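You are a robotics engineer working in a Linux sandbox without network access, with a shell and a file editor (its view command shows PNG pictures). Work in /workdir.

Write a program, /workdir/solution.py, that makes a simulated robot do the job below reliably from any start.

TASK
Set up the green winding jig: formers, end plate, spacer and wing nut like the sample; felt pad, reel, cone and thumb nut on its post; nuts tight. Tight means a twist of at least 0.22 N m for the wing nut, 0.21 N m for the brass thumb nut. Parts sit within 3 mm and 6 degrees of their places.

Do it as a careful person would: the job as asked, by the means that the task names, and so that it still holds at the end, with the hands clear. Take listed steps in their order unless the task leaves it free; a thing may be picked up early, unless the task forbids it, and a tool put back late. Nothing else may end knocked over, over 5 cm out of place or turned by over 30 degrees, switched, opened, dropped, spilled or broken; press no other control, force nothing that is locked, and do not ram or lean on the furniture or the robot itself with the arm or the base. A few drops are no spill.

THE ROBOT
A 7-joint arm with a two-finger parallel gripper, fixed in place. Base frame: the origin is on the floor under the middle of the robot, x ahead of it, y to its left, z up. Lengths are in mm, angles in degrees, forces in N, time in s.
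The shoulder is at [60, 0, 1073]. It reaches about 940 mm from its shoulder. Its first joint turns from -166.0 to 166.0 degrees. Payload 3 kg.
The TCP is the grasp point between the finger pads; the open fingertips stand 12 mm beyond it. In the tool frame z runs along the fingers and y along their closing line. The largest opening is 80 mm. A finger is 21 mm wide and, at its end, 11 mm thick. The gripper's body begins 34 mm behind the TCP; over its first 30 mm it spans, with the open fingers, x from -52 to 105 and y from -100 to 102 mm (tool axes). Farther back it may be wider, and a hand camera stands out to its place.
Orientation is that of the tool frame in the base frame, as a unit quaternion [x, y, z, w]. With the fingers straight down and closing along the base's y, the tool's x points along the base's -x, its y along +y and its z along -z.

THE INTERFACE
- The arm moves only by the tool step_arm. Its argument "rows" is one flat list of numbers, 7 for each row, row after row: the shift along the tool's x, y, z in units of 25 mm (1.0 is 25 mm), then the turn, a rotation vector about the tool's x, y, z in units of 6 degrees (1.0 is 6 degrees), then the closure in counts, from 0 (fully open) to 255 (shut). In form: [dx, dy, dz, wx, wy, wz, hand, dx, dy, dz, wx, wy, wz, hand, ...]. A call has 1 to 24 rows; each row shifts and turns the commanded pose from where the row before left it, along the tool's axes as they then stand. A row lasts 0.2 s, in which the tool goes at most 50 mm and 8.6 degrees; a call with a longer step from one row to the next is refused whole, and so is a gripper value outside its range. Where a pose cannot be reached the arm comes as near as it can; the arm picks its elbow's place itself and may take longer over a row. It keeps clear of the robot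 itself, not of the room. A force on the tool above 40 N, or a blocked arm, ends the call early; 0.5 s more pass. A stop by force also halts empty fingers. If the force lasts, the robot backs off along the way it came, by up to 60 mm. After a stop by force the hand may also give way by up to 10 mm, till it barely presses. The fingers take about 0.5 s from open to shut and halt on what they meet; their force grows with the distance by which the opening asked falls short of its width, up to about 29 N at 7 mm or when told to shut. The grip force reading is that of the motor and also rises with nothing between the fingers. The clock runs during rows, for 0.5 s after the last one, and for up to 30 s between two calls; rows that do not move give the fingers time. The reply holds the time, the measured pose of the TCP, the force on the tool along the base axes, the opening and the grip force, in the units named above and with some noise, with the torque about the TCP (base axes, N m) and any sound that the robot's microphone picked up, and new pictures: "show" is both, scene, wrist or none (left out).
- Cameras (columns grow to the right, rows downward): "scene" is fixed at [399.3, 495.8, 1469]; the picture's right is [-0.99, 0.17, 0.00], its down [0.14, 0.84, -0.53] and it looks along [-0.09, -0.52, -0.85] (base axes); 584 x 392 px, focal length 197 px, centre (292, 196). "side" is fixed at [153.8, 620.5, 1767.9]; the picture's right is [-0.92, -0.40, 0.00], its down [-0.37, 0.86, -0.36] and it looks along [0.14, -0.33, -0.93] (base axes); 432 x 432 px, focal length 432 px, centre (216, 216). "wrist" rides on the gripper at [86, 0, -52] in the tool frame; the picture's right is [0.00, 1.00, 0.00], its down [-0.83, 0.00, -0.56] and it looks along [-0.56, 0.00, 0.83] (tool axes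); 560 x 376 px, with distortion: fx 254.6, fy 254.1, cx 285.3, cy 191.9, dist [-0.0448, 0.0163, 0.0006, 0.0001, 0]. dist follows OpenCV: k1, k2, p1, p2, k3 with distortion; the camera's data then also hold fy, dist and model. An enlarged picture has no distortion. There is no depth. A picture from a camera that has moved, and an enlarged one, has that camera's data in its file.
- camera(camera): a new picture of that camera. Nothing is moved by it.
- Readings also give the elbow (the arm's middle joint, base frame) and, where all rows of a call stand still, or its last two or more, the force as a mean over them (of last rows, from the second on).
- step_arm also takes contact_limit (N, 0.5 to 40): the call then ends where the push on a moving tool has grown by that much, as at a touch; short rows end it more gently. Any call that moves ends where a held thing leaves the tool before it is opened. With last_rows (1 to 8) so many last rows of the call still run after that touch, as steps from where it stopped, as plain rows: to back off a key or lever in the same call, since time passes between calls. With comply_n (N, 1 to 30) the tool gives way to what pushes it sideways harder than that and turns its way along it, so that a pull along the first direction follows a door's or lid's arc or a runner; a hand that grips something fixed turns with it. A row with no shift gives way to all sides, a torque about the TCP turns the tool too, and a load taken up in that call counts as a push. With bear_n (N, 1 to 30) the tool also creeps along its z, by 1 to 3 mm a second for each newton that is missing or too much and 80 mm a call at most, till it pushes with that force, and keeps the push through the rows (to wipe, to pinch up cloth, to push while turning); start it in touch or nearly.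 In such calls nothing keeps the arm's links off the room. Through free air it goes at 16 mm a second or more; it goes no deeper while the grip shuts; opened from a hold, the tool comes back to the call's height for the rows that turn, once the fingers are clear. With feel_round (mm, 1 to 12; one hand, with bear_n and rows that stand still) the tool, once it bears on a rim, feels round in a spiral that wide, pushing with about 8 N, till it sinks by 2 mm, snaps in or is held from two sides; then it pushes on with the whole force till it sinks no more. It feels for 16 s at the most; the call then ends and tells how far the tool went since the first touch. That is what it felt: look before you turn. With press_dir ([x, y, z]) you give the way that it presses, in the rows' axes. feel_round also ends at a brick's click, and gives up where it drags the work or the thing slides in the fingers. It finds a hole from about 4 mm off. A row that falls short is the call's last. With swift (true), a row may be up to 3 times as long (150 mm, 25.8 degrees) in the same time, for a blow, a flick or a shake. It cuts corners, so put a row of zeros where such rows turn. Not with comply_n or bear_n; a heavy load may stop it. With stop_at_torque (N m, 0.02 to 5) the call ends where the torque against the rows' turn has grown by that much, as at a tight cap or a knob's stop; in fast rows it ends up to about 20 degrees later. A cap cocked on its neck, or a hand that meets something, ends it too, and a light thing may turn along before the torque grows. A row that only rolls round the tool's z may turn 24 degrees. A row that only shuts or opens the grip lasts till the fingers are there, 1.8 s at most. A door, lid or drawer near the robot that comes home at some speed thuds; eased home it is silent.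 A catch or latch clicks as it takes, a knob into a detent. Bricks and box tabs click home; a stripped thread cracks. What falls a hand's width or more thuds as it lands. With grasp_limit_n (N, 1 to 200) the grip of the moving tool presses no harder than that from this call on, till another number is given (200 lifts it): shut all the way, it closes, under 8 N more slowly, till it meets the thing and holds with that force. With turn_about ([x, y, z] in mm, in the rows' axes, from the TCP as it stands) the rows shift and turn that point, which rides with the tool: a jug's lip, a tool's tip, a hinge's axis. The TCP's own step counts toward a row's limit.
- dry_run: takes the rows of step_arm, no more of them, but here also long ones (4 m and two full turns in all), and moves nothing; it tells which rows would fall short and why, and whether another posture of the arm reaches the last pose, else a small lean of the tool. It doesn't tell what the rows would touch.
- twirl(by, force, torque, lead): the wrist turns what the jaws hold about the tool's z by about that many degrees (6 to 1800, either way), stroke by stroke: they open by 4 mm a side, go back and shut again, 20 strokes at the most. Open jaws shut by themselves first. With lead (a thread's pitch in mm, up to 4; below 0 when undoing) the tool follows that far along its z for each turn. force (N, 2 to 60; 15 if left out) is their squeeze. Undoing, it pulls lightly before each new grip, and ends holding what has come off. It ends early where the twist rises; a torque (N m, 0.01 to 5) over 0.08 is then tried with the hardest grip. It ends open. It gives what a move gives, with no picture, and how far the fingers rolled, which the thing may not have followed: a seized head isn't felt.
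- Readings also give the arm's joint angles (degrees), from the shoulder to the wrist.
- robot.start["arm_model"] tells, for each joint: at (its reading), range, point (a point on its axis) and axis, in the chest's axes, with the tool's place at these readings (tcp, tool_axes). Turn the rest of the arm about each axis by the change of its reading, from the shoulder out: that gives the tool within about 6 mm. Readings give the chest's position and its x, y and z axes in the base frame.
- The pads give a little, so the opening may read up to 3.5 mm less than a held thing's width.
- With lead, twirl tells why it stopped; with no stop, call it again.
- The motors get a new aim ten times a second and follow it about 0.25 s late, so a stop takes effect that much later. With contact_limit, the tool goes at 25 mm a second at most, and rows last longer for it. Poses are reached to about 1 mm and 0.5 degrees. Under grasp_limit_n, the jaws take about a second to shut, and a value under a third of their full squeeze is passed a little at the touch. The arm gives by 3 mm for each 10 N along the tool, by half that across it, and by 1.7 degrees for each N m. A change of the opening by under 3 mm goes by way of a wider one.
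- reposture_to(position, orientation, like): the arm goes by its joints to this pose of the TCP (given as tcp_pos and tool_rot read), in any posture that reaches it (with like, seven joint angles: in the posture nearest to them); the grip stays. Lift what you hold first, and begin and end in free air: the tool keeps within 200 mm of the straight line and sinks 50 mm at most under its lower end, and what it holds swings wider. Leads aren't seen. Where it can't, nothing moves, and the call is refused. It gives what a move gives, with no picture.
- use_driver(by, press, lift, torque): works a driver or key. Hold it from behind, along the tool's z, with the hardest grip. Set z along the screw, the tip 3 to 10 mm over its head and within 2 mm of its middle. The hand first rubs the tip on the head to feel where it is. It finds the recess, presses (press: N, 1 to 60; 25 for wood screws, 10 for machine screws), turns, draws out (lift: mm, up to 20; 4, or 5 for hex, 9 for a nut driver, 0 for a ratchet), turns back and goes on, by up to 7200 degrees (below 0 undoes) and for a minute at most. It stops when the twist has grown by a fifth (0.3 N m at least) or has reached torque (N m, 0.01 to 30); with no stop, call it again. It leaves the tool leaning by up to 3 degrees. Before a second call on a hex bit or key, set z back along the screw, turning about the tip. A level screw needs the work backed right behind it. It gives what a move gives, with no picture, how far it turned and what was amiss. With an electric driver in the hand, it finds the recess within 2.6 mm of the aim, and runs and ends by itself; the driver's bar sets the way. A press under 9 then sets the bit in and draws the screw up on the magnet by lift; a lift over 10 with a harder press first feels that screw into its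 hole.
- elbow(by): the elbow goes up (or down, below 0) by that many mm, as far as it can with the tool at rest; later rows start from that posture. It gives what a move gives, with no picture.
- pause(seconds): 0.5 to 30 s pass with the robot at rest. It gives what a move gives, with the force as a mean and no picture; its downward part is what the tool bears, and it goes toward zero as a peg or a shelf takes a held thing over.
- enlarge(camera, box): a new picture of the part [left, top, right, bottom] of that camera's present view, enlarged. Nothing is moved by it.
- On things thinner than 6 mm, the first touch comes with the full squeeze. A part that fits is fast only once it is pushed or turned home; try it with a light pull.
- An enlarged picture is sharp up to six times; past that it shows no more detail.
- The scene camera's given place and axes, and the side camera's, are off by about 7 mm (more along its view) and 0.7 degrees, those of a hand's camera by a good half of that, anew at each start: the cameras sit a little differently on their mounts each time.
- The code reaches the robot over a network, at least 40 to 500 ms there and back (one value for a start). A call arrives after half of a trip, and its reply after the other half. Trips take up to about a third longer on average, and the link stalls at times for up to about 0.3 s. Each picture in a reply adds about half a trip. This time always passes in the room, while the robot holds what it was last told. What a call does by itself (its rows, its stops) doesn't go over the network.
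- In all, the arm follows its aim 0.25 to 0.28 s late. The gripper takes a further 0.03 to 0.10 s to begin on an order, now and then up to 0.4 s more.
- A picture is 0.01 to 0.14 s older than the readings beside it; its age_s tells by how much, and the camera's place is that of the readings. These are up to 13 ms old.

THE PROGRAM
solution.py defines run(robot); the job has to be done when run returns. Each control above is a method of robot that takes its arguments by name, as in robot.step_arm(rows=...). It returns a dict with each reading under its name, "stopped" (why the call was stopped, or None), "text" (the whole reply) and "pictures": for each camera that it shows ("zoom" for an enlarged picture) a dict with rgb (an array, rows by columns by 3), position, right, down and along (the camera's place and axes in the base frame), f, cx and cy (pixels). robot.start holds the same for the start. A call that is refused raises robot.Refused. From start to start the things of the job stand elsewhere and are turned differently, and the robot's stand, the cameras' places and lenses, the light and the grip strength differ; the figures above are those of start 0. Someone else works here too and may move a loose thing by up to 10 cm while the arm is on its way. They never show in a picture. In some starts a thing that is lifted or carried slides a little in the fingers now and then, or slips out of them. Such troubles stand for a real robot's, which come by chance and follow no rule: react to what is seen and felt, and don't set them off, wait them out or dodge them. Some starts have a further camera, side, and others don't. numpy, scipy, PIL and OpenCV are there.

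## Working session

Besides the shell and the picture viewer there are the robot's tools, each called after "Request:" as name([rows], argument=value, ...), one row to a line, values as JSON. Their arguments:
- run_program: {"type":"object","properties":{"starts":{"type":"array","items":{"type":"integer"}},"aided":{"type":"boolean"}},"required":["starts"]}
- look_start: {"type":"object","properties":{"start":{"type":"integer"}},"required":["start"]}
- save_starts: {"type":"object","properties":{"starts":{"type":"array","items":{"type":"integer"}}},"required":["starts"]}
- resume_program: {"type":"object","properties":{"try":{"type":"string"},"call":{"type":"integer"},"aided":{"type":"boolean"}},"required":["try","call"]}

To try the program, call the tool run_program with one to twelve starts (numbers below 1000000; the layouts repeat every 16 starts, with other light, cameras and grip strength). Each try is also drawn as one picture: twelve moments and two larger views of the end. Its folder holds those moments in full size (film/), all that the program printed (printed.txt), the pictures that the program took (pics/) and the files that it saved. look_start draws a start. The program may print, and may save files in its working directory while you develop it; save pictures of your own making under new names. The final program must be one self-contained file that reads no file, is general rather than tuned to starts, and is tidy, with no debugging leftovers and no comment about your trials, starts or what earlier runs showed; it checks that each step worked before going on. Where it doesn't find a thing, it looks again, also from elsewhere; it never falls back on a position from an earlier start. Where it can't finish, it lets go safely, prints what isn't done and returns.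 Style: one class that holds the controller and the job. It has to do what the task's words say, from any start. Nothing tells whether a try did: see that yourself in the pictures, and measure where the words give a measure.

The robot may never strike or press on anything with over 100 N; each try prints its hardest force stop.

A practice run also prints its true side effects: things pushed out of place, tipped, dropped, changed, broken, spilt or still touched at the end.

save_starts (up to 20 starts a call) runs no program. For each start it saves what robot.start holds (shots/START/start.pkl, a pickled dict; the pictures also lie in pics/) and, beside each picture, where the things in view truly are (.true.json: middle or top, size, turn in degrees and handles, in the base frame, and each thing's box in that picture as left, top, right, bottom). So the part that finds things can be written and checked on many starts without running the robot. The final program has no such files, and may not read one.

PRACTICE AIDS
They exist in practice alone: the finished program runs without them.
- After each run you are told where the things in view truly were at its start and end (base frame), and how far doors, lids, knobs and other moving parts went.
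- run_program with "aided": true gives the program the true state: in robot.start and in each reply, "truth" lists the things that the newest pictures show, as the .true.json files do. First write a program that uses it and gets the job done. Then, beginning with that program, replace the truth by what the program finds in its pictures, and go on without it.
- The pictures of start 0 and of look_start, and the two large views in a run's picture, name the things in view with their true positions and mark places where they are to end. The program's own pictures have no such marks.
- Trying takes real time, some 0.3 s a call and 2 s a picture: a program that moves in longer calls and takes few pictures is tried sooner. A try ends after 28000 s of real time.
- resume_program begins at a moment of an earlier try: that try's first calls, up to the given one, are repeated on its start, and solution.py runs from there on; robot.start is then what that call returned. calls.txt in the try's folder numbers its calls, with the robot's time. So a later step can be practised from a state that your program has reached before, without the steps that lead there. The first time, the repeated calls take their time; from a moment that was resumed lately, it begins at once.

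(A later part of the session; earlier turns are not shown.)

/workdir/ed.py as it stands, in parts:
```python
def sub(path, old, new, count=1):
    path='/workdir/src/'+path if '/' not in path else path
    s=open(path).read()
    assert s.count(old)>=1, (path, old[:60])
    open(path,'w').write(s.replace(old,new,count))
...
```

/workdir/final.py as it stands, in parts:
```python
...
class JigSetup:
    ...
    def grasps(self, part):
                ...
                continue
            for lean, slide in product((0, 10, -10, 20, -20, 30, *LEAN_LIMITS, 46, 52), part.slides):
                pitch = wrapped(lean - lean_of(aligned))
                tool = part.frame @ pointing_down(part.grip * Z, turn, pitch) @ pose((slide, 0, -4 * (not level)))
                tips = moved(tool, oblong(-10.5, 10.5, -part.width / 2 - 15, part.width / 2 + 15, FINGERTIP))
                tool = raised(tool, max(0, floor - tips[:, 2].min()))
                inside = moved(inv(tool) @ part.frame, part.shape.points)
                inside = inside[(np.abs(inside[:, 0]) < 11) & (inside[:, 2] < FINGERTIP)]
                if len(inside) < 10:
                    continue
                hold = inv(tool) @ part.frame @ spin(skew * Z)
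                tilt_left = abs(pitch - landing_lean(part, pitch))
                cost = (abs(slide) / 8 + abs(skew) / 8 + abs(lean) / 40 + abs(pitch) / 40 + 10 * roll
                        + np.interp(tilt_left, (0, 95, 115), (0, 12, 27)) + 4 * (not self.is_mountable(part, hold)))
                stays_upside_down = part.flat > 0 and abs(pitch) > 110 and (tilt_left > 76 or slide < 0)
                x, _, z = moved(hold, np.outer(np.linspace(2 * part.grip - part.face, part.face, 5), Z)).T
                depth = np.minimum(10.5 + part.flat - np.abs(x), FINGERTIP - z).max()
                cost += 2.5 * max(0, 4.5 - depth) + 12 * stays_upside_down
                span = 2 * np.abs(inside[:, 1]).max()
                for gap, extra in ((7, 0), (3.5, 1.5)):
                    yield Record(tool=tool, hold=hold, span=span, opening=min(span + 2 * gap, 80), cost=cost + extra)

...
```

```bash
cd /workdir && cat src/e_handle.py
```

```text
    # ------------------------------------------------------------ handling parts

    def pick_up(self, part):
        """Take the part from where it lies, after a last look at it; tell if it is in the hand."""
        hills = self.hills(self.relief(self.things(part)))
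        grasp = self.choose(part, hills, self.grasps(part))
        if not grasp or grasp.cost > CLASH:
            press = self.choose(part, hills, self.presses(part, hills))
            if press and (not grasp or press.cost + 15 * part.pulls < grasp.cost):
                self.draw_clear(part, press, hills)
        if not grasp or part.frame is None:
            return False
        part.tried.append(grasp.tool)
        if not self.approach(self.hover_over(hills, grasp.tool, grasp.opening), grasp.opening):
            return False
        guesses = [part.frame] if part.reversible else [part.frame, overturned(part, part.frame)]
        seen, _ = self.look_again(part, guesses, reach=6)
        if seen.support < .5 or not is_near(seen.frame, part.frame, 15, 45):
            self.lose(part, place_of(part.frame))
            return False
        target, part.frame = seen.frame @ inv(part.frame) @ grasp.tool, seen.frame
        if self.follow([backed(target, norm(place_of(self.aim) - place_of(grasp.tool)))]) or self.lower(target) > 2.5:
            return False
        self.set_jaws(0)
        self.lose(part, place_of(part.frame))
        if not part.width - 5 < self.opening < grasp.span + 3:
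            self.set_jaws(grasp.opening)
            return False
        part.tried.pop()
        self.held = Record(part=part, hold=inv(raised(target, self.tool[2, 3] - target[2, 3])) @ target @ grasp.hold,
                           width=self.opening)
        return True

    def draw_clear(self, part, press, hills):
        """Pull a part that is hemmed in or too far off to open bench, with the shut fingers pressed on its top."""
        part.tried.append(press.tool)
        part.pulls += 1
        if self.approach(self.hover_over(hills, press.tool, 0), 0) and self.lower(raised(press.tool, -3)) < 5:
            self.follow([press.pull @ self.aim], pace=6, bear_n=6, press_dir=(-press.tool[2, :3]).tolist())
        self.rise()
        self.lose(part, place_of(part.frame))

    def approach(self, hover, opening):
        """Come down from above to the pose, with the jaws this wide; tell if that went through."""
        if not self.swing(hover):
            return False
        self.set_jaws(opening)
        return not self.follow([hover])

    def still_holds(self):
        """Whether the part is still between the fingers; if not, they open, as they may have shut on a pin."""
        if self.held and (self.opening < self.held.part.width - 6 or 'left the tool' in str(self.reply['stopped'])):
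            print(f'The {self.held.part.name} slipped out of the fingers.')
            self.lose(self.held.part, place_of(self.tool))
            self.let_go()
            self.rise()
        return self.held is not None

    def carry(self, target, hills):
        """Take the held part to above the target, clear of everything on the way; tell if it got there."""
        start, part, joints = self.aim, self.held.part, self.posture(target, spare=0)
        if joints is None:
            return False
        corners = self.route(place_of(start), place_of(target), part.shape.radius)
        lengths = np.append(0, np.cumsum(norm(np.diff(corners, axis=0)[:, :2], axis=1) + 1))
        turn = (wrapped(bearing_of(place_of(target) - SHOULDER) - bearing_of(place_of(start) - SHOULDER))
                + self.joints[6] - joints[6])
        turn += wrapped(yaw_of(target) - yaw_of(start) - turn)
        rest = rotation_of(inv(spin(turn * Z) @ start) @ target)
        shares = np.linspace(0, 1, int(max(lengths[-1] / 28, (abs(turn) + norm(rest)) / 7.5)) + 2)
        places = interpolate.interp1d(lengths / lengths[-1], corners, axis=0)(shares)
        path = [pose(place, share * turn * Z) @ spin(rotation_of(start)) @ spin(share * rest)
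                for place, share in zip(places, shares)]
        load = np.vstack([finger_skin(round(self.opening)), moved(self.held.hold, part.shape.points)])
        needed = np.maximum(self.bench + 75, [
            tool[2, 3] + self.shortfall(hills, np.vstack([moved(tool, load), body_of(tool)])).max() for tool in path])
        heights = np.minimum(np.maximum.accumulate(needed), np.maximum.accumulate(needed[::-1])[::-1])
        heights = ndimage.maximum_filter(heights, 3)
        path = [raised(tool, height - tool[2, 3]) for tool, height in zip(path, heights)]
        stopped = any(self.posture(tool, spare=0) is None for tool in path) or self.follow(path, pace=40)
        if stopped and self.still_holds():
            stopped = not self.swing(target) or self.follow(path[-1:])
        return self.still_holds() and not stopped

    def measure_hold(self):
        """Measure the held part's pose in the hand, with no more slip than the picture proves; tell if it shows."""
        part, upright = self.held.part, spin(180 * X)
        frame = upright @ self.held.hold
        view = self.picture(moved(self.tool @ self.held.hold, part.shape.middle), part.shape.radius + 10)
        view.frame = upright @ inv(self.tool) @ view.frame
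        pivot, best = pose(moved(frame, part.grip * Z)), None
        yaws = np.outer(range(-30, 31, 2) if part.period and not part.flat else [0], Z)
        for turns, rises, freedom, lead in ((yaws, [0], SLIDING, 0), (yaws, range(-9, 5), SLIPPING, .04),
                                            (np.outer(range(-48, 49, 6), Y), range(-9, 5), SWINGING, .08)):
            guesses = [pivot @ spin(turn) @ inv(pivot) @ frame for turn in turns]
            guesses = sweep(part.shape, [view], guesses, 9, rises, cell=.6, keep=3)
            found = best_fit(part.shape, guesses + [frame], [view], freedom)
            best = found if not best or found.support > best.support + lead else best
        if best.support > .45:
            self.held.hold = upright @ best.frame
        return best.support > .45

    def let_go(self):
        self.set_jaws(self.held.width + 14)
        self.held = None

    def landing(self, load, hills):
        """The tool's pose that stands the held part, as upright as the hand can, on a free spot; or None."""
        part, hold = self.held.part, self.held.hold
        lean = landing_lean(part, lean_of(inv(hold)))
        for limit, spot in product((8, 20), self.free_spots(part)):
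            options = []
            for turn in range(-180, 180, 20):
                tool = pointing_down((0, 0, 0), yaw_of(self.tool) + turn, lean)
                middle, lowest = moved(tool @ hold, part.shape.middle), moved(tool, load)[:, 2].min()
                tool = pose(spot - (*middle[:2], lowest - .5)) @ tool
                options.append(Record(tool=tool, opening=self.opening + 14, cost=abs(turn) / 180))
            best = self.choose(part, hills, options)
            if best and best.cost < limit:
                return best.tool
        return None

    def set_down(self):
        """Put the held part down on a free spot, or else under the hand; then see how it lies."""
        part, hold = self.held.part, self.held.hold
        hills = self.hills(self.relief(self.things()))
        load = np.vstack([moved(hold, part.shape.corners), finger_skin(round(self.opening))])
        tool = self.landing(load, hills)
        if tool is None or not self.carry(tool, hills) or self.follow([self.hover_over(hills, tool, self.opening)]):
            tool = self.aim
        if self.still_holds():
            self.lower(raised(tool, self.bench - moved(tool, load)[:, 2].min() + .5))
            self.let_go()
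            self.lose(part, np.append(moved(self.tool @ hold, part.shape.middle)[:2], self.bench))
            self.examine(part, part.last_place)

    def yaw_for_pin(self, part):
        """The held part's yaw on the jig that leaves the hand most room as it goes down the pin; or None."""
        if part.stroke:
            return self.wrist_room(part)[0] - yaw_of(self.jig) - yaw_of(inv(self.held.hold))
        heights = self.relief(self.things())
        axis = np.round(cells(self.grid, place_of(self.seat_of(part)))).astype(int).tolist()
        hills = self.hills(cv2.circle(heights, axis, int(45 / self.grid.cell), 0, cv2.FILLED))
        options = []
        for yaw in (90, 270) if part.period else range(0, 360, 10):
            tool = self.deepest(part, yaw)
            joints = self.posture(tool)
            if joints is not None:
                detour = abs(joints[6] - self.joints[6]) / 300
                options.append((self.crowding(hills, tool, self.opening + 14) + detour, yaw))
        return min(options)[1] if options else None

    def deepest(self, part, yaw):
        """The tool's pose with the held part on its seat or in the thread's start, or the palm just over the pin."""
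        tool = self.seat_of(part, yaw) @ inv(self.held.hold)
        if part.stroke:
            return raised(tool, part.pin.tip - NUT_ENTRY - part.seat)
        return raised(tool, max(0, self.bench + part.pin.tip - PALM + 2 - tool[2, 3]))

    def put_on_pin(self):
        """Carry the held part to its pin and slide it down, or start it on the thread; tell if it is on."""
        part = self.held.part
        yaw = self.yaw_for_pin(part)
        if yaw is None:
            return False
        above = raised(self.seat_of(part, yaw), part.pin.tip + 5 - part.seat)
        if not self.carry(above @ inv(self.held.hold), self.hills(self.relief(self.things()))):
            return False
        for _ in range(3):
            if not (self.still_holds() and self.measure_hold() and self.is_mountable(part, self.held.hold)):
                break
            start = above @ inv(self.held.hold)
            if not self.follow([start], pace=10) and self.slide_on(part, self.deepest(part, yaw)):
                return True
            back = raised(self.aim, start[2, 3] + 15 - self.aim[2, 3])
            if self.still_holds() and 'force' in str(self.follow([back], pace=15, contact_limit=20)):
                return self.still_holds()
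        return False

    def slide_on(self, part, target):
        """Go down the pin to the target, feeling for the way where the part catches; tell if it got there."""
        push, width, tolerance = (6, 2, 1.5) if part.stroke else (8, 3, 3.5)
        left, before = self.lower(target), np.inf
        while self.still_holds() and tolerance < left < before - 1:
            self.send([self.row()] * 4, bear_n=push, feel_round=width)
            left, before = self.tool[2, 3] - target[2, 3], left
        if not self.held or left > tolerance:
            return False
        if part.stroke:
            axis = pose(place_of(self.held.hold))
            turns = np.linspace(0, self.wrist_room(part)[1], 24)
            self.follow([self.aim @ axis @ spin(turn * Z) @ inv(axis) for turn in turns], bear_n=3)
        elif before < np.inf:
            self.follow([raised(target, left + 1)])
        return True

    def install(self, part):
        """Get the part to its seat, each time going on from how it is seen to lie; tell if it sits there."""
        for _ in range(20):
            if part.frame is None and not self.find(part):
                break
            height = self.height_on_pin(part)
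            if height is not None and height < part.leeway:
                part.frame, part.mounted = part.frame if part.stroke else self.seat_of(part), True
                break
            if height is not None and part.stroke and height < part.pin.tip - part.seat:
                self.run_down(part, height)
            elif self.pick_up(part):
                if self.is_mountable(part, self.held.hold) and self.put_on_pin():
                    self.let_go()
                    self.look_at_pin(part)
                elif self.still_holds():
                    self.set_down()
        return part.mounted

    # ------------------------------------------------------------ the nuts

    def wrist_room(self, nut):
        """The tool's first yaw and the length for strokes that keep off the spindle and the wrist's stops."""
        low, high = self.chain.range[6]
        outward = bearing_of(place_of(self.seat_of(nut)) - SHOULDER) + 180 - (low + high) / 2
        middle = wrapped(outward - yaw_of(self.jig) - 180) if nut.pin is POST else -25
        limit = (high - low) / 2.25
        first, last = np.clip([middle - nut.stroke / 2, middle + nut.stroke / 2], -limit, limit)
        return outward - first, last - first

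    def roll(self, degrees, lead=0, pace=23, **options):
        """Turn the hand about its axis, above 0 to tighten, as it goes down by lead; tell if a twist ended it."""
        count = int(abs(degrees) / pace) + 1
        return 'torque' in str(self.send([self.row(lead / count * Z, degrees / count * Z)] * count, **options))

    def grip_nut(self, nut):
        """Take hold of the nut on its pin, square to any wings; tell if it is between the fingers."""
        yaw, _ = self.wrist_room(nut)
        yaw -= (yaw - yaw_of(nut.frame)) % nut.period if nut.period else 0
        height = max(self.height_on_pin(nut), 0) + nut.tip_height + FINGERTIP
        grip = pointing_down(place_of(self.seat_of(nut)) + height * Z, yaw)
        if not self.approach(raised(grip, 30), 2 * nut.shape.radius + 10) or self.lower(grip) > 2.5:
            return False
        self.set_jaws(0)
        return abs(self.opening - nut.width) < 5

    def grip_again(self, nut):
        """Open the jaws, turn back toward the start of a stroke as far as any wings allow, and shut them."""
        turned = self.turned(nut)
        self.set_jaws(2 * nut.shape.radius + 10)
        self.roll(-nut.period * ((turned + 20) // nut.period) if nut.period else -turned)
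        self.set_jaws(0)

    def turned(self, nut):
        """How far the hand has come in its stroke."""
        return (self.wrist_room(nut)[0] - yaw_of(self.aim) + 45) % 360 - 45

    def turn_on(self, nut, way):
        """Screw the gripped nut on by this many mm, stroke by stroke; tell if it met its seat before that."""
        _, stroke = self.wrist_room(nut)
        lowest = self.seat_of(nut)[2, 3] + nut.tip_height + FINGERTIP
        left = 360 * way / THREAD_PITCH
        while left > 0:
            if self.turned(nut) > stroke - 10:
                self.grip_again(nut)
            degrees = min(stroke - self.turned(nut), left)
            lead = np.clip(self.aim[2, 3] - lowest, 0, THREAD_PITCH * degrees / 360)
            if self.roll(degrees, lead, stop_at_torque=.15):
                return True
            left -= degrees
        return False

    def leave_nut(self, nut):
        self.set_jaws(2 * nut.shape.radius + 10)
        self.look_at_pin(nut)

    def run_down(self, nut, height):
        """Screw the nut from this height down to just above its seat."""
        if self.grip_nut(nut):
            self.turn_on(nut, height - 1.3)
        self.leave_nut(nut)

    def twist_tight(self, nut):
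        """Turn the seated nut slowly to well past tight; where the pads slip before that, feel if it is tight."""
        for twist in [nut.firm] * 4 + [1.2 * nut.tight] * 2:
            self.grip_again(nut)
            if self.roll(52, pace=2.2, stop_at_torque=twist):
                return True
        return False

    def tighten(self, nut):
        """Screw the nut home and twist it; tell if it was felt to be tight and is seen on its seat."""
        for _ in range(3):
            if not self.install(nut):
                break
            tight = self.grip_nut(nut) and self.turn_on(nut, 5) and self.twist_tight(nut)
            self.leave_nut(nut)
            nut.mounted = False
            if tight and self.install(nut):
                return True
        return False

    # ------------------------------------------------------------ the job

    def is_in_the_way(self, part):
        """Whether the part leans or lies on something, or will be hemmed in by the time that it is needed."""
        if tilt_of(part.frame) > 1 or part.frame[2, 3] > self.bench + 3:
            return True
        now, later = (self.choose(part, self.hills(self.relief(self.with_mounted(parts, part))), self.grasps(part))
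                      for parts in ([], self.parts[:self.parts.index(part)]))
        return now and (not later or later.cost > max(now.cost, 6) + 3)

    def clear_the_way(self):
        """Move the parts that are in the way to free spots, the highest first."""
        known = [part for part in self.parts[1:] if part.frame is not None]
        for part in sorted(known, key=lambda part: -moved(part.frame, part.shape.middle)[2]):
            for _ in range(4):
                if (part.frame is None and not self.find(part)) or not self.is_in_the_way(part):
                    break
                if self.pick_up(part):
                    self.set_down()

    def work(self):
        """Do the job as far as it goes, and strike what is done off the list."""
        views = self.find_jig()
        if views:
            self.map_bench(views)
            self.clear_the_way()
            for stack in self.stacks:
                for part in takewhile(self.install, stack):
                    self.to_do.remove(f'mounting the {part.name}')
            for *_, nut in self.stacks:
                if nut.mounted and self.tighten(nut):
                    self.to_do.remove(f'tightening the {nut.name}')

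    def run(self):
        try:
            self.work()
        except Exception as trouble:
            print(f'The work was broken off: {trouble!r}')
            if self.held:
                self.set_down()
        self.set_jaws(80)
        self.rise()
        print('Not done: ' + '; '.join(self.to_do) if self.to_do else 'The jig is set up and both nuts are tight.')


def run(robot):
    JigSetup(robot).run()
```

```bash
cd /workdir && cat src/a_geometry.py
```

```text
"""Set up the green winding jig.

The hand camera finds the jig and the parts by fitting solid models to the edges in its pictures.
Lengths are in mm, angles in degrees, forces in N and twists in N m; poses are 4 x 4 matrices.
"""
from functools import lru_cache
from itertools import product, takewhile
from types import SimpleNamespace as Record

import cv2
import numpy as np
from numpy.linalg import inv, norm
from scipy import fft, interpolate, ndimage, optimize
from scipy.sparse.csgraph import dijkstra
from scipy.spatial.transform import Rotation

X, Y, Z = np.eye(3)


# ---------------------------------------------------------------- poses

def pose(position=(0, 0, 0), rotation=(0, 0, 0)):
    """The pose with this position and rotation vector."""
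    matrix = np.eye(4)
    matrix[:3, :3] = cv2.Rodrigues(np.radians(np.asarray(rotation, float)))[0]
    matrix[:3, 3] = position
    return matrix


def spin(rotation):
    return pose(rotation=rotation)


def place_of(frame):
    return frame[:3, 3]


def rotation_of(frame):
    return np.degrees(Rotation.from_matrix(frame[:3, :3]).as_rotvec())


def bearing_of(vector):
    return np.degrees(np.arctan2(vector[1], vector[0]))


def yaw_of(frame):
    return bearing_of(frame[:3, 0])


def tilt_of(frame):
    return np.degrees(np.arccos(np.clip(frame[2, 2], -1, 1)))


def lean_of(tool):
    """How far a tool that points down is turned about its closing line; above 0 its camera is raised."""
    return np.degrees(np.arctan2(tool[2, 0], -tool[2, 2]))


def raised(frame, height):
    return pose(height * Z) @ frame


def backed(tool, distance):
    """The tool's pose drawn back, as straight up as the plane of its jaws allows."""
    return pose(distance * unit(Z - tool[2, 1] * tool[:3, 1])) @ tool


def moved(frame, points):
    return np.asarray(points, float) @ frame[:3, :3].T + frame[:3, 3]


def unit(vectors):
    return vectors / (norm(vectors, axis=-1, keepdims=True) + 1e-12)


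def wrapped(degrees, period=360):
    return (degrees + period / 2) % period - period / 2


def is_near(frame, other, distance, angle):
    change = inv(frame) @ other
    return norm(place_of(change)) < distance and norm(rotation_of(change)) < angle


def pointing_down(position, yaw, lean=0):
    """The tool's pose with the fingers down and the camera toward yaw."""
    return pose(position, yaw * Z) @ spin(180 * X) @ spin(lean * Y)


# ---------------------------------------------------------------- models

def oval(radius, z, half_length=None):
    """A level circle, or an oval with straight sides along x."""
    t = (np.arange(32) + .5) * np.pi / 16
    stretch = 0 if half_length is None else half_length - radius
    x, y = radius / np.cos(np.pi / 32) * np.array([np.cos(t), np.sin(t)])
    return np.column_stack([x + stretch * np.sign(x), y, 0 * t + z])


def oblong(x0, x1, y0, y1, z):
    return np.array([[x0, y0, z], [x1, y0, z], [x1, y1, z], [x0, y1, z]], float)


def disc(radius, z0, z1, half_length=None, x=0, y=0):
    return tuple(oval(radius, z, half_length) + (x, y, 0) for z in (z0, z1))


def block(x0, x1, y0, y1, z0, z1):
    return oblong(x0, x1, y0, y1, z0), oblong(x0, x1, y0, y1, z1)


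def model(solids, mouths=(), spacing=2.):
    """Edge samples and face planes of convex solids, each given by two rings of corners.

    A mouth is the rim of a hole, with the normal of the face that it lies in.
    """
    edges, planes = [], []
    for low, high in solids:
        middle = (low.mean(0) + high.mean(0)) / 2
        cap = unit(np.cross(low[1] - low[0], low[2] - low[1]))
        cap *= np.sign(cap @ (high[0] - low[0]))
        sides = unit(np.cross(np.roll(low, -1, 0) - low, high - low))
        sides *= np.sign(((low - middle) * sides).sum(1))[:, None]
        normals = np.vstack([sides, -cap, cap])
        planes.append((normals, (normals * np.vstack([low, low[0], high[0]])).sum(1)))
        for i in range(len(low)):
            edges += [(low[i - 1], low[i], sides[i - 1], -cap), (high[i - 1], high[i], sides[i - 1], cap),
                      (low[i], high[i], sides[i - 1], sides[i])]
    edges += [(rim[i - 1], rim[i], normal, normal) for rim, normal in mouths for i in range(len(rim))]
    samples = []
    for start, end, left, right in edges:
        count = int(np.ceil(norm(end - start) / spacing))
        sharp = left is right or left @ right < .85
        samples += [[*start + (end - start) * (i + .5) / count, *(end - start) / count, *left, *right, sharp]
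                    for i in range(count)]
    samples = np.array(samples)
    corners = np.vstack([np.vstack(solid) for solid in solids] + [rim for rim, _ in mouths])
    middle = (corners.min(0) + corners.max(0)) / 2
    return Record(points=samples[:, :3], steps=samples[:, 3:6], left=samples[:, 6:9], right=samples[:, 9:12],
                  sharp=samples[:, 12] > 0, solids=solids, planes=planes, corners=corners, middle=middle,
                  radius=norm(corners - middle, axis=1).max())


def hidden(shape, points, eye, slack=.25):
    """Which points the shape hides from the eye (all in the shape's frame)."""
    behind = np.zeros(len(points), bool)
    for normals, offsets in shape.planes:
        depth = offsets - slack - points @ normals.T
        rate = (eye - points) @ normals.T
        crossing = depth / np.where(np.abs(rate) < 1e-9, 1e-9, rate)
        enters = np.where(rate <= -1e-9, crossing, 0).max(1)
        leaves = np.where(rate > -1e-9, crossing, 1).min(1)
        behind |= np.maximum(enters, 0) < np.minimum(leaves, 1)
    return behind


def outline(shape, frame, eye, screens=()):
    """The edge samples of a shape that show from the eye; screens are (shape, pose) in front of it."""
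    own_eye = moved(inv(frame), eye)
    sight = own_eye - shape.points
    left, right = (sight * shape.left).sum(1) > 0, (sight * shape.right).sum(1) > 0
    shown = np.flatnonzero(np.where(shape.sharp, left | right, left != right))
    shown = shown[~hidden(shape, shape.points[shown], own_eye)]
    for screen, screen_frame in screens:
        into = inv(screen_frame)
        shown = shown[~hidden(screen, moved(into @ frame, shape.points[shown]), moved(into, eye))]
    return shape.points[shown], shape.steps[shown]


def skin(solids, spacing):
    """Points all over the faces of six-sided solids."""
    points = []
    for low, high in solids:
        edges = low[1] - low[0], low[3] - low[0], high[0] - low[0]
        shares = np.array(list(product(*[np.linspace(0, 1, int(norm(edge) / spacing) + 2) for edge in edges])))
        u, v, w = shares[(shares % 1 == 0).any(1)].T[..., None]
        a, b, c, d = low[:, None] + w * (high - low)[:, None]
        points.append((1 - v) * (a + u * (b - a)) + v * (d + u * (c - d)))
    return np.vstack(points)


def ball(radius, spacing, centre=(0, 0, 0)):
    """Points spread evenly over a sphere."""
    heights = np.linspace(-1, 1, int(4 * np.pi * (radius / spacing) ** 2))
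    ring = np.sqrt(1 - heights ** 2) * np.exp(2.4j * np.arange(len(heights)))
    return radius * np.column_stack([ring.real, ring.imag, heights]) + centre


def fingers(opening):
    """The solids of the fingers, in the tool frame."""
    def section(side, inner, outer, z):
        return oblong(-10.5, 10.5, side * (opening / 2 + inner), side * (opening / 2 + outer), z)
    links = [((0, 12, -4), (0, 11, 12)), ((6, 26, -22), (5, 14, -4)), ((6, 27, -34), (6, 26, -22))]
    return [(section(side, *back), section(side, *front)) for side in (-1, 1) for back, front in links]


@lru_cache
def finger_skin(opening):
    return skin(fingers(opening), 3.5)


def make_part(name, solids, hole, colour, width, grip, **more):
    """A part stands on z = 0; the pads take it across its width at the height grip.

    face is the height of the top round its hole, period the turn after which it looks the same (0 if round),
    sink how far it dips into the part below, tip_height the lowest that the fingertips may reach beside it,
    flat half the length of its straight sides, turns and slides the ways to take it, back how it looks upside down,
    and, for a nut, stroke how far to turn it at a time, tight the least twist and firm the one to aim for.
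    """
    traits = dict(face=solids[-1][1][0, 2], period=0, reversible=False, sink=0, tip_height=1.5, flat=0,
                  turns=range(0, 360, 15), slides=(0, -6, 6), back=None, stroke=0)
    part = Record(name=name, colour=colour, width=width, grip=grip, frame=None, last_place=None, mounted=False,
                  tried=[], pulls=0, **{**traits, **more})
    part.shape = model(solids, [(hole + part.face * Z, Z), (hole, -Z)], spacing=2.5 if width > 30 else 1.5)
    return part


def make_stacks():
    """The parts for the spindle, as on the sample, and those for the post, each from the bottom up.

    leeway is how far above its seat a part may be left on its pin, for the next part to press it down.
    """
    slot = oblong(-8.35, 8.35, -4.35, 4.35, 0)
    oblong_grips = dict(period=180, flat=17, slides=(0, -14, 14),
                        turns=[side + skew for side in (0, 180) for skew in range(-24, 25, 12)])
    wing = np.array([[5.3, 0, 8.5], [13.5, 0, 17.5], [17.6, 0, 16.3], [18.4, 0, 11], [11.5, 0, 3.5], [8, 0, 2.5]])
    wings = [(wing * [side, 1, 1] - 1.7 * Y, wing * [side, 1, 1] + 1.7 * Y) for side in (-1, 1)]
    sizes = {'largest': (38, 58), 'large': (34, 53), 'small': (30, 48), 'smallest': (26, 43)}
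    spindle = [
        *[make_part(f'{size} former', [disc(radius, 0, 2, length), disc(radius - 10, 2, 15, length - 10)], slot,
                    'wood', 2 * radius - 20, 9.5, tip_height=4, **oblong_grips,
                    back=make_part('flange', [disc(radius, 0, 15, length)], slot, 'brown', 2 * radius, 0, period=180))
          for size, (radius, length) in sizes.items()],
        make_part('end plate', [disc(23, 0, 10, 40)], slot, 'brown', 46, 5, reversible=True, **oblong_grips),
        make_part('spacer', [disc(10.7, 0, 16)], oval(5.2, 0), 'grey', 22, 8, reversible=True, tip_height=3),
        make_part('wing nut', [*wings, disc(7.9, 0, 8.5)], oval(4.7, 0), 'grey', 16, 6, period=180,
                  turns=range(0, 360, 90), stroke=180, tight=.22, firm=.38)]
    post = [
        make_part('felt pad', [disc(22.15, 1, 7)], oval(5, 0), 'red', 44, 4, face=8, reversible=True),
        make_part('reel', [disc(27, 0, 2.5), disc(23.7, 2.5, 41.5), disc(27, 41.5, 44)], oval(6.9, 0), 'grey', 54, 38,
                  reversible=True),
        make_part('cone', [(oval(5.25, 0), oval(6.75, 6)), disc(14, 6, 16)], oval(4.9, 0), 'black', 28, 11,
                  sink=6, tip_height=7),
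        make_part('thumb nut', [disc(8.5, 0, 4), disc(14, 4, 14)], oval(5.1, 0), 'brass', 30, 10,
                  tip_height=5.5, stroke=132, tight=.21, firm=.44)]
    for pin, stack in ((SPINDLE, spindle), (POST, post)):
        height = pin.seat
        for part in stack:
            part.pin, part.seat = pin, height - part.sink
            height = part.seat + part.face
            out_of_reach = pin.tip - PALM - part.seat - max(part.grip, part.tip_height + FINGERTIP)
            part.leeway = 3 if part.stroke else 5.5 + max(out_of_reach, 0)
    return spindle, post


def attitudes(part, tilts):
    """The ways that the part may lie with these tilts, as poses that put its middle on the origin."""
    return [spin(azimuth * Z) @ spin(tilt * Y) @ spin(turn * Z) @ pose(-part.shape.middle)
            for tilt in tilts
            for azimuth in np.linspace(0, 360, max(1, round(20 * np.sin(np.radians(tilt)))), endpoint=False)
            for turn in range(0, part.period or 1, 30 if tilt % 180 else 10)]


def overturned(part, frame):
    return frame @ pose(part.shape.middle, 180 * X) @ pose(-part.shape.middle)


def squared(part, frame):
    """The pose made level if it nearly is, with the choices that the part's symmetry leaves made one way."""
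    attitude = frame @ spin(180 * X) if part.reversible and frame[2, 2] < 0 else frame
    axis, tilt = attitude[:3, 2], tilt_of(attitude)
    if np.radians(abs(wrapped(tilt, 180))) * part.shape.radius < 2.3:
        attitude = spin(yaw_of(frame) * Z) @ spin(180 * (tilt > 90) * X)
    elif not part.period:
        attitude = spin(bearing_of(axis) * Z) @ spin(tilt * Y)
    return pose(moved(frame, part.shape.middle), rotation_of(attitude)) @ pose(-part.shape.middle)


BASE_HEIGHT = 12
SPINDLE = Record(x=49.5, seat=52, tip=150)
POST = Record(x=-70.5, seat=20, tip=94.5)
JIG = model([block(-106.6, 106.6, -54.4, 54.4, 0, 12), block(-15, 25, -15, 15, 12, 36),
             disc(28, 12, 44.5, x=SPINDLE.x), disc(35.7, 44.5, SPINDLE.seat, x=SPINDLE.x),
             block(SPINDLE.x - 3.75, SPINDLE.x + 3.75, -7.8, 7.8, SPINDLE.seat, 120.3),
             disc(3.8, 120.3, SPINDLE.tip, x=SPINDLE.x),
             disc(23.8, 12, POST.seat, x=POST.x), disc(3.9, POST.seat, POST.tip, x=POST.x),
             *[disc(5.2, 12, 14, x=x, y=y) for x in (-97.4, 97.4) for y in (-44.9, 44.9)]], spacing=4)
THREAD_PITCH, NUT_ENTRY = 1.25, 4.5
USUAL_BENCH = 760
COLOURS = [  # the ranges of brightness, red over green and blue over green, where the bench has 1
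    ('wood', (.35, 2), (1.1, 1.45), (.52, .82)), ('brown', (.15, 1), (1.28, 2.1), (.66, 1.02)),
    ('brass', (.12, 2), (.95, 1.5), (.1, .62)), ('brass', (.6, 2), (1.06, 1.19), (.62, .78)),
    ('black', (0, .52), (.84, 1.16), (.84, 1.16)), ('grey', (.2, 3), (.88, 1.14), (.86, 1.14)),
    ('red', (.15, 1), (2, 6), (.6, 1.3))]

SHOULDER = np.array([60., 0, 1073])
CAMERA = pose((86, 0, -52), -34.2 * Y) @ spin(90 * Z)
FINGERTIP, PALM = 12, 34
BODY_SKIN = np.vstack([
    skin([(oblong(-31, 31, -101, 101, -75), oblong(-27, 27, -101, 101, -PALM)), block(-52, -30, -30, 30, -100, -44),
          block(30, 92, -18, 18, -100, -46), block(92, 106, -18, 18, -100, -54)], 6),
    skin([block(-52, 52, -52, 52, -250, -100)], 12), *[ball(54, 7, (0, y, -86)) for y in (-53, 0, 53)]])
WRIST_SKIN = ball(63, 10)
LEAN_LIMITS, STEEP_LEAN = (-33, 40), 75
TRAVEL_HEIGHT, HOVER = 245, 46
MARGINS, CLASH = np.array([0, 1.5, 3, 6, 12, 24]), 35


def landing_lean(part, pitch):
    """The lean that stands a part held at this pitch most nearly upright; a long part on end gives the hand room."""
    return STEEP_LEAN if part.flat and pitch > 110 else np.clip(pitch, *LEAN_LIMITS)


def body_of(tool):
    """Points all over the hand's body and the wrist, which bulges to one side of the forearm."""
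    forearm = unit((place_of(tool) - SHOULDER) * (1, 1, 0)) - 1.1 * Z
    side = unit(np.cross(tool[:3, 2], forearm))
    wrist = moved(tool, -207 * Z) - 88 * np.cross(side, tool[:3, 2]) + WRIST_SKIN
    return np.vstack([moved(tool, BODY_SKIN), wrist, wrist - 88 * side])
```

```bash
cd /workdir && cat > tmp/e76.py <<'EOF'
from ed import *
sub(D, """                if len(inside) < 10:
                    continue
""", """                span = 2 * np.abs(inside[:, 1]).max(initial=0)
                if len(inside) < 10 or span > 78:
                    continue
""")
sub(D, """                span = 2 * np.abs(inside[:, 1]).max()
                for gap""", """                for gap""")
EOF
PYTHONPATH=. python3 tmp/e76.py && ./build.sh && diff tmp/final_065.py final.py; cat src/z_dev.py | head -90
```

```text
1495 final.py
207c207
<     flat half the length of its straight sides, turns and slides the ways to take it,
---
>     flat half the length of its straight sides, turns and slides the ways to take it, back how it looks upside down,
211c211
<                   turns=range(0, 360, 15), slides=(0, -6, 6), stroke=0)
---
>                   turns=range(0, 360, 15), slides=(0, -6, 6), back=None, stroke=0)
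231c231,232
<                     'wood', 2 * radius - 20, 9.5, tip_height=4, **oblong_grips)
---
>                     'wood', 2 * radius - 20, 9.5, tip_height=4, **oblong_grips,
>                     back=make_part('flange', [disc(radius, 0, 15, length)], slot, 'brown', 2 * radius, 0, period=180))
271,272c272,273
<     if np.radians(tilt) * part.shape.radius < 2.3:
<         attitude = spin(yaw_of(frame) * Z)
---
>     if np.radians(abs(wrapped(tilt, 180))) * part.shape.radius < 2.3:
>         attitude = spin(yaw_of(frame) * Z) @ spin(180 * (tilt > 90) * X)
303c304
< LEAN_LIMITS = (-33, 40)
---
> LEAN_LIMITS, STEEP_LEAN = (-33, 40), 75
307a309,313
> def landing_lean(part, pitch):
>     """The lean that stands a part held at this pitch most nearly upright; a long part on end gives the hand room."""
>     return STEEP_LEAN if part.flat and pitch > 110 else np.clip(pitch, *LEAN_LIMITS)
> 
> 
547a554,555
>     if part.back and tilt_of(frame) > 90:
>         part, frame = part.back, overturned(part, frame)
871a880,882
>     def vacant_places(self, part, plan):
>         return [guess for guess in likely_places(part, plan) if self.is_vacant(place_of(guess))]
> 
888c899
<             places = [guess for guess in likely_places(part, plans[height]) if self.is_vacant(place_of(guess))]
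---
>             places = self.vacant_places(part, plans[height])
899c910,911
<                 leads += [(rank, part, place_of(guess)) for rank, guess in enumerate(places[:6])]
---
>                 backs = self.vacant_places(part.back, plans[height])[:3] if part.back else []
>                 leads += [(rank, part, place_of(guess)) for rank, guess in (*enumerate(places[:6]), *enumerate(backs))]
1045c1057,1058
<                 if len(inside) < 10:
---
>                 span = 2 * np.abs(inside[:, 1]).max(initial=0)
>                 if len(inside) < 10 or span > 78:
1048c1061
<                 tilt_left = abs(pitch - np.clip(pitch, *LEAN_LIMITS))
---
>                 tilt_left = abs(pitch - landing_lean(part, pitch))
1050a1064
>                 stays_upside_down = part.flat > 0 and abs(pitch) > 110 and (tilt_left > 76 or slide < 0)
1052,1053c1066,1067
<                 cost += 2.5 * max(0, 4.5 - np.minimum(10.5 + part.flat - np.abs(x), FINGERTIP - z).max())
<                 span = 2 * np.abs(inside[:, 1]).max()
---
>                 depth = np.minimum(10.5 + part.flat - np.abs(x), FINGERTIP - z).max()
>                 cost += 2.5 * max(0, 4.5 - depth) + 12 * stays_upside_down
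1246,1247c1260,1261
<         lean = np.clip(lean_of(inv(hold)), *LEAN_LIMITS)
<         for spot in self.free_spots(part):
---
>         lean = landing_lean(part, lean_of(inv(hold)))
>         for limit, spot in product((8, 20), self.free_spots(part)):
1255c1269
<             if best and best.cost < 8:
---
>             if best and best.cost < limit:


# ======== development wrapper
import pickle as _pickle, time as _time, functools as _ft, traceback as _tb
_log = open('log.txt', 'w'); _t0 = _time.time(); _depth = [0]
def note(*a): print('  ' * _depth[0], *a, file=_log, flush=True)
def _slim(o):
    if isinstance(o, Record) and hasattr(o, 'tone'):
        return dict(VIEW=1, rgb=np.clip(o.rgb * _white[0] + .5, 0, 255).astype(np.uint8), lens=o.lens, frame=o.frame, clear=(o.clear > .5))
    if isinstance(o, dict): return {k: _slim(v) for k, v in o.items()}
    if isinstance(o, (list, tuple)): return [_slim(v) for v in o]
    return o
def keep(name, o): _pickle.dump(_slim(o), open(name + '.pkl', 'wb'))
def _f(o):
    if isinstance(o, np.ndarray) and o.shape == (4, 4):
        return '<%.1f %.1f %.1f y%.1f t%.1f>' % (*o[:3, 3], yaw_of(o), 180 - tilt_of(o) if o[2, 2] < -.7 else tilt_of(o))
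    if isinstance(o, np.ndarray): return str(o.round(1).tolist()) if o.size < 9 else 'array'
    if isinstance(o, Record):
        if hasattr(o, 'name'): return o.name
        if hasattr(o, 'tone'): return 'view%s' % getattr(o, 'n', '')
        if hasattr(o, 'planes'): return 'shape'
        return '{' + ' '.join(k + '=' + _f(v) for k, v in vars(o).items()) + '}'
    if isinstance(o, (list, tuple)): return '[' + ' '.join(_f(v) for v in o[:7]) + (' ..%d]' % len(o) if len(o) > 7 else ']')
    if isinstance(o, (float, np.floating)): return '%.2f' % o
    return str(o)[:60]
class _Spy:
    def __init__(s, r): s._r = r; s.start = r.start; s.Refused = r.Refused; s.truth = {}; s.n = 0
    def __getattr__(s, n):
        def call(**k):
            s.n += 1
            try: r = getattr(s._r, n)(**k)
            except s.Refused as e: note('#', n, 'REFUSED', e); raise
            for t in r.get('truth', []): s.truth[t['name']] = t
            if n not in ('camera', 'enlarge'):
                q = pose(r['tcp_pos'], np.degrees(Rotation.from_quat(r['tool_rot']).as_rotvec()))
                note('#%d' % s.n, n[:4], len(k.get('rows', [])) // 7, {a: b for a, b in k.items() if a not in ('rows', 'show', 'like', 'position', 'orientation')} or '', 't%.0f' % r['clock'], _f(q), 'F', r['ft_force'], 'Tz', r['torque'][2], 'w', r['width'], r['finger_force'],
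                     'q', np.round(r['joint angles']).astype(int).tolist(), (r['stopped'] or '')[:70], r.get('sound', ''))
            return r
        return call
def _trace(fn, skip):
    @_ft.wraps(fn)
    def g(*a, **k):
        note('>', fn.__name__, ' '.join(_f(x) for x in a[skip:]), ' '.join(n + '=' + _f(v) for n, v in k.items())); _depth[0] += 1; t = _time.process_time()
        try: r = fn(*a, **k)
        finally: _depth[0] -= 1
        note('<', fn.__name__, _f(r), 'cpu %.1f real %.0f' % (_time.process_time() - t, _time.time() - _t0)); return r
    return g
def _result(fn):
    def g(*a, **k):
        r = fn(*a, **k); note('=', fn.__name__, _f(a[2]) if fn.__name__ == 'fit' else '', _f(r)); return r
    return g
fit = _result(fit); sweep = _result(sweep); solve_mount = _result(solve_mount); has_colour = _result(has_colour)
_QUIET = 'vacant_places read forward forearm posture overhead reaches row send follow settle rise swing set_jaws picture corrected sight rough_jig_poses __init__ things is_vacant seat_of relief hills shortfall crowding hover_over grasps presses room with_mounted deepest still_holds roll let_go is_possible wrist_room turned lose grip_again approach'.split()
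_QUIET += globals().get('_MORE_QUIET', [])
for _n, _fn in list(vars(JigSetup).items()):
    if callable(_fn) and _n not in _QUIET and not isinstance(_fn, staticmethod): setattr(JigSetup, _n, _trace(_fn, 1))
_picture = JigSetup.picture; _count = [0]; _white = [1]
def _pic(self, *a, **k):
    v = _picture(self, *a, **k); _count[0] += 1; v.n = _count[0]; _white[0] = self.white
    keep('v%03d' % v.n, dict(view=v, tool=self.tool, opening=self.opening, truth=dict(self.robot.truth), mount=self.mount, white=self.white)); return v
JigSetup.picture = _pic
_send = JigSetup.send; _swing = JigSetup.swing
def _err(self): note('  err', (place_of(self.tool) - place_of(self.aim)).round(1).tolist(), rotation_of(self.tool @ inv(self.aim)).round(1).tolist())
def _send2(self, *a, **k):
    r = _send(self, *a, **k)
    if r: note('  STOPTEXT', r)
    else: _err(self)
    return r
def _swing2(self, *a, **k):
    r = _swing(self, *a, **k)
    if r: _err(self)
    return r
JigSetup.send = _send2; JigSetup.swing = _swing2
def _state(job): return {k: v for k, v in vars(job).items() if k not in ('robot', 'reply')}
_install = JigSetup.install
def _inst(self, part):
    _pickle.dump(_state(self), open('state_%s_%d.pkl' % (part.name.replace(' ', '_'), self.robot.n), 'wb'))
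    return _install(self, part)
JigSetup.install = _inst
def run(robot):
    job = JigSetup(_Spy(robot))
    try: job.run()
    except Exception: note(_tb.format_exc()); print(_tb.format_exc()[-600:])
    note('END real %.0f cpu %.0f' % (_time.time() - _t0, _time.process_time()))
```

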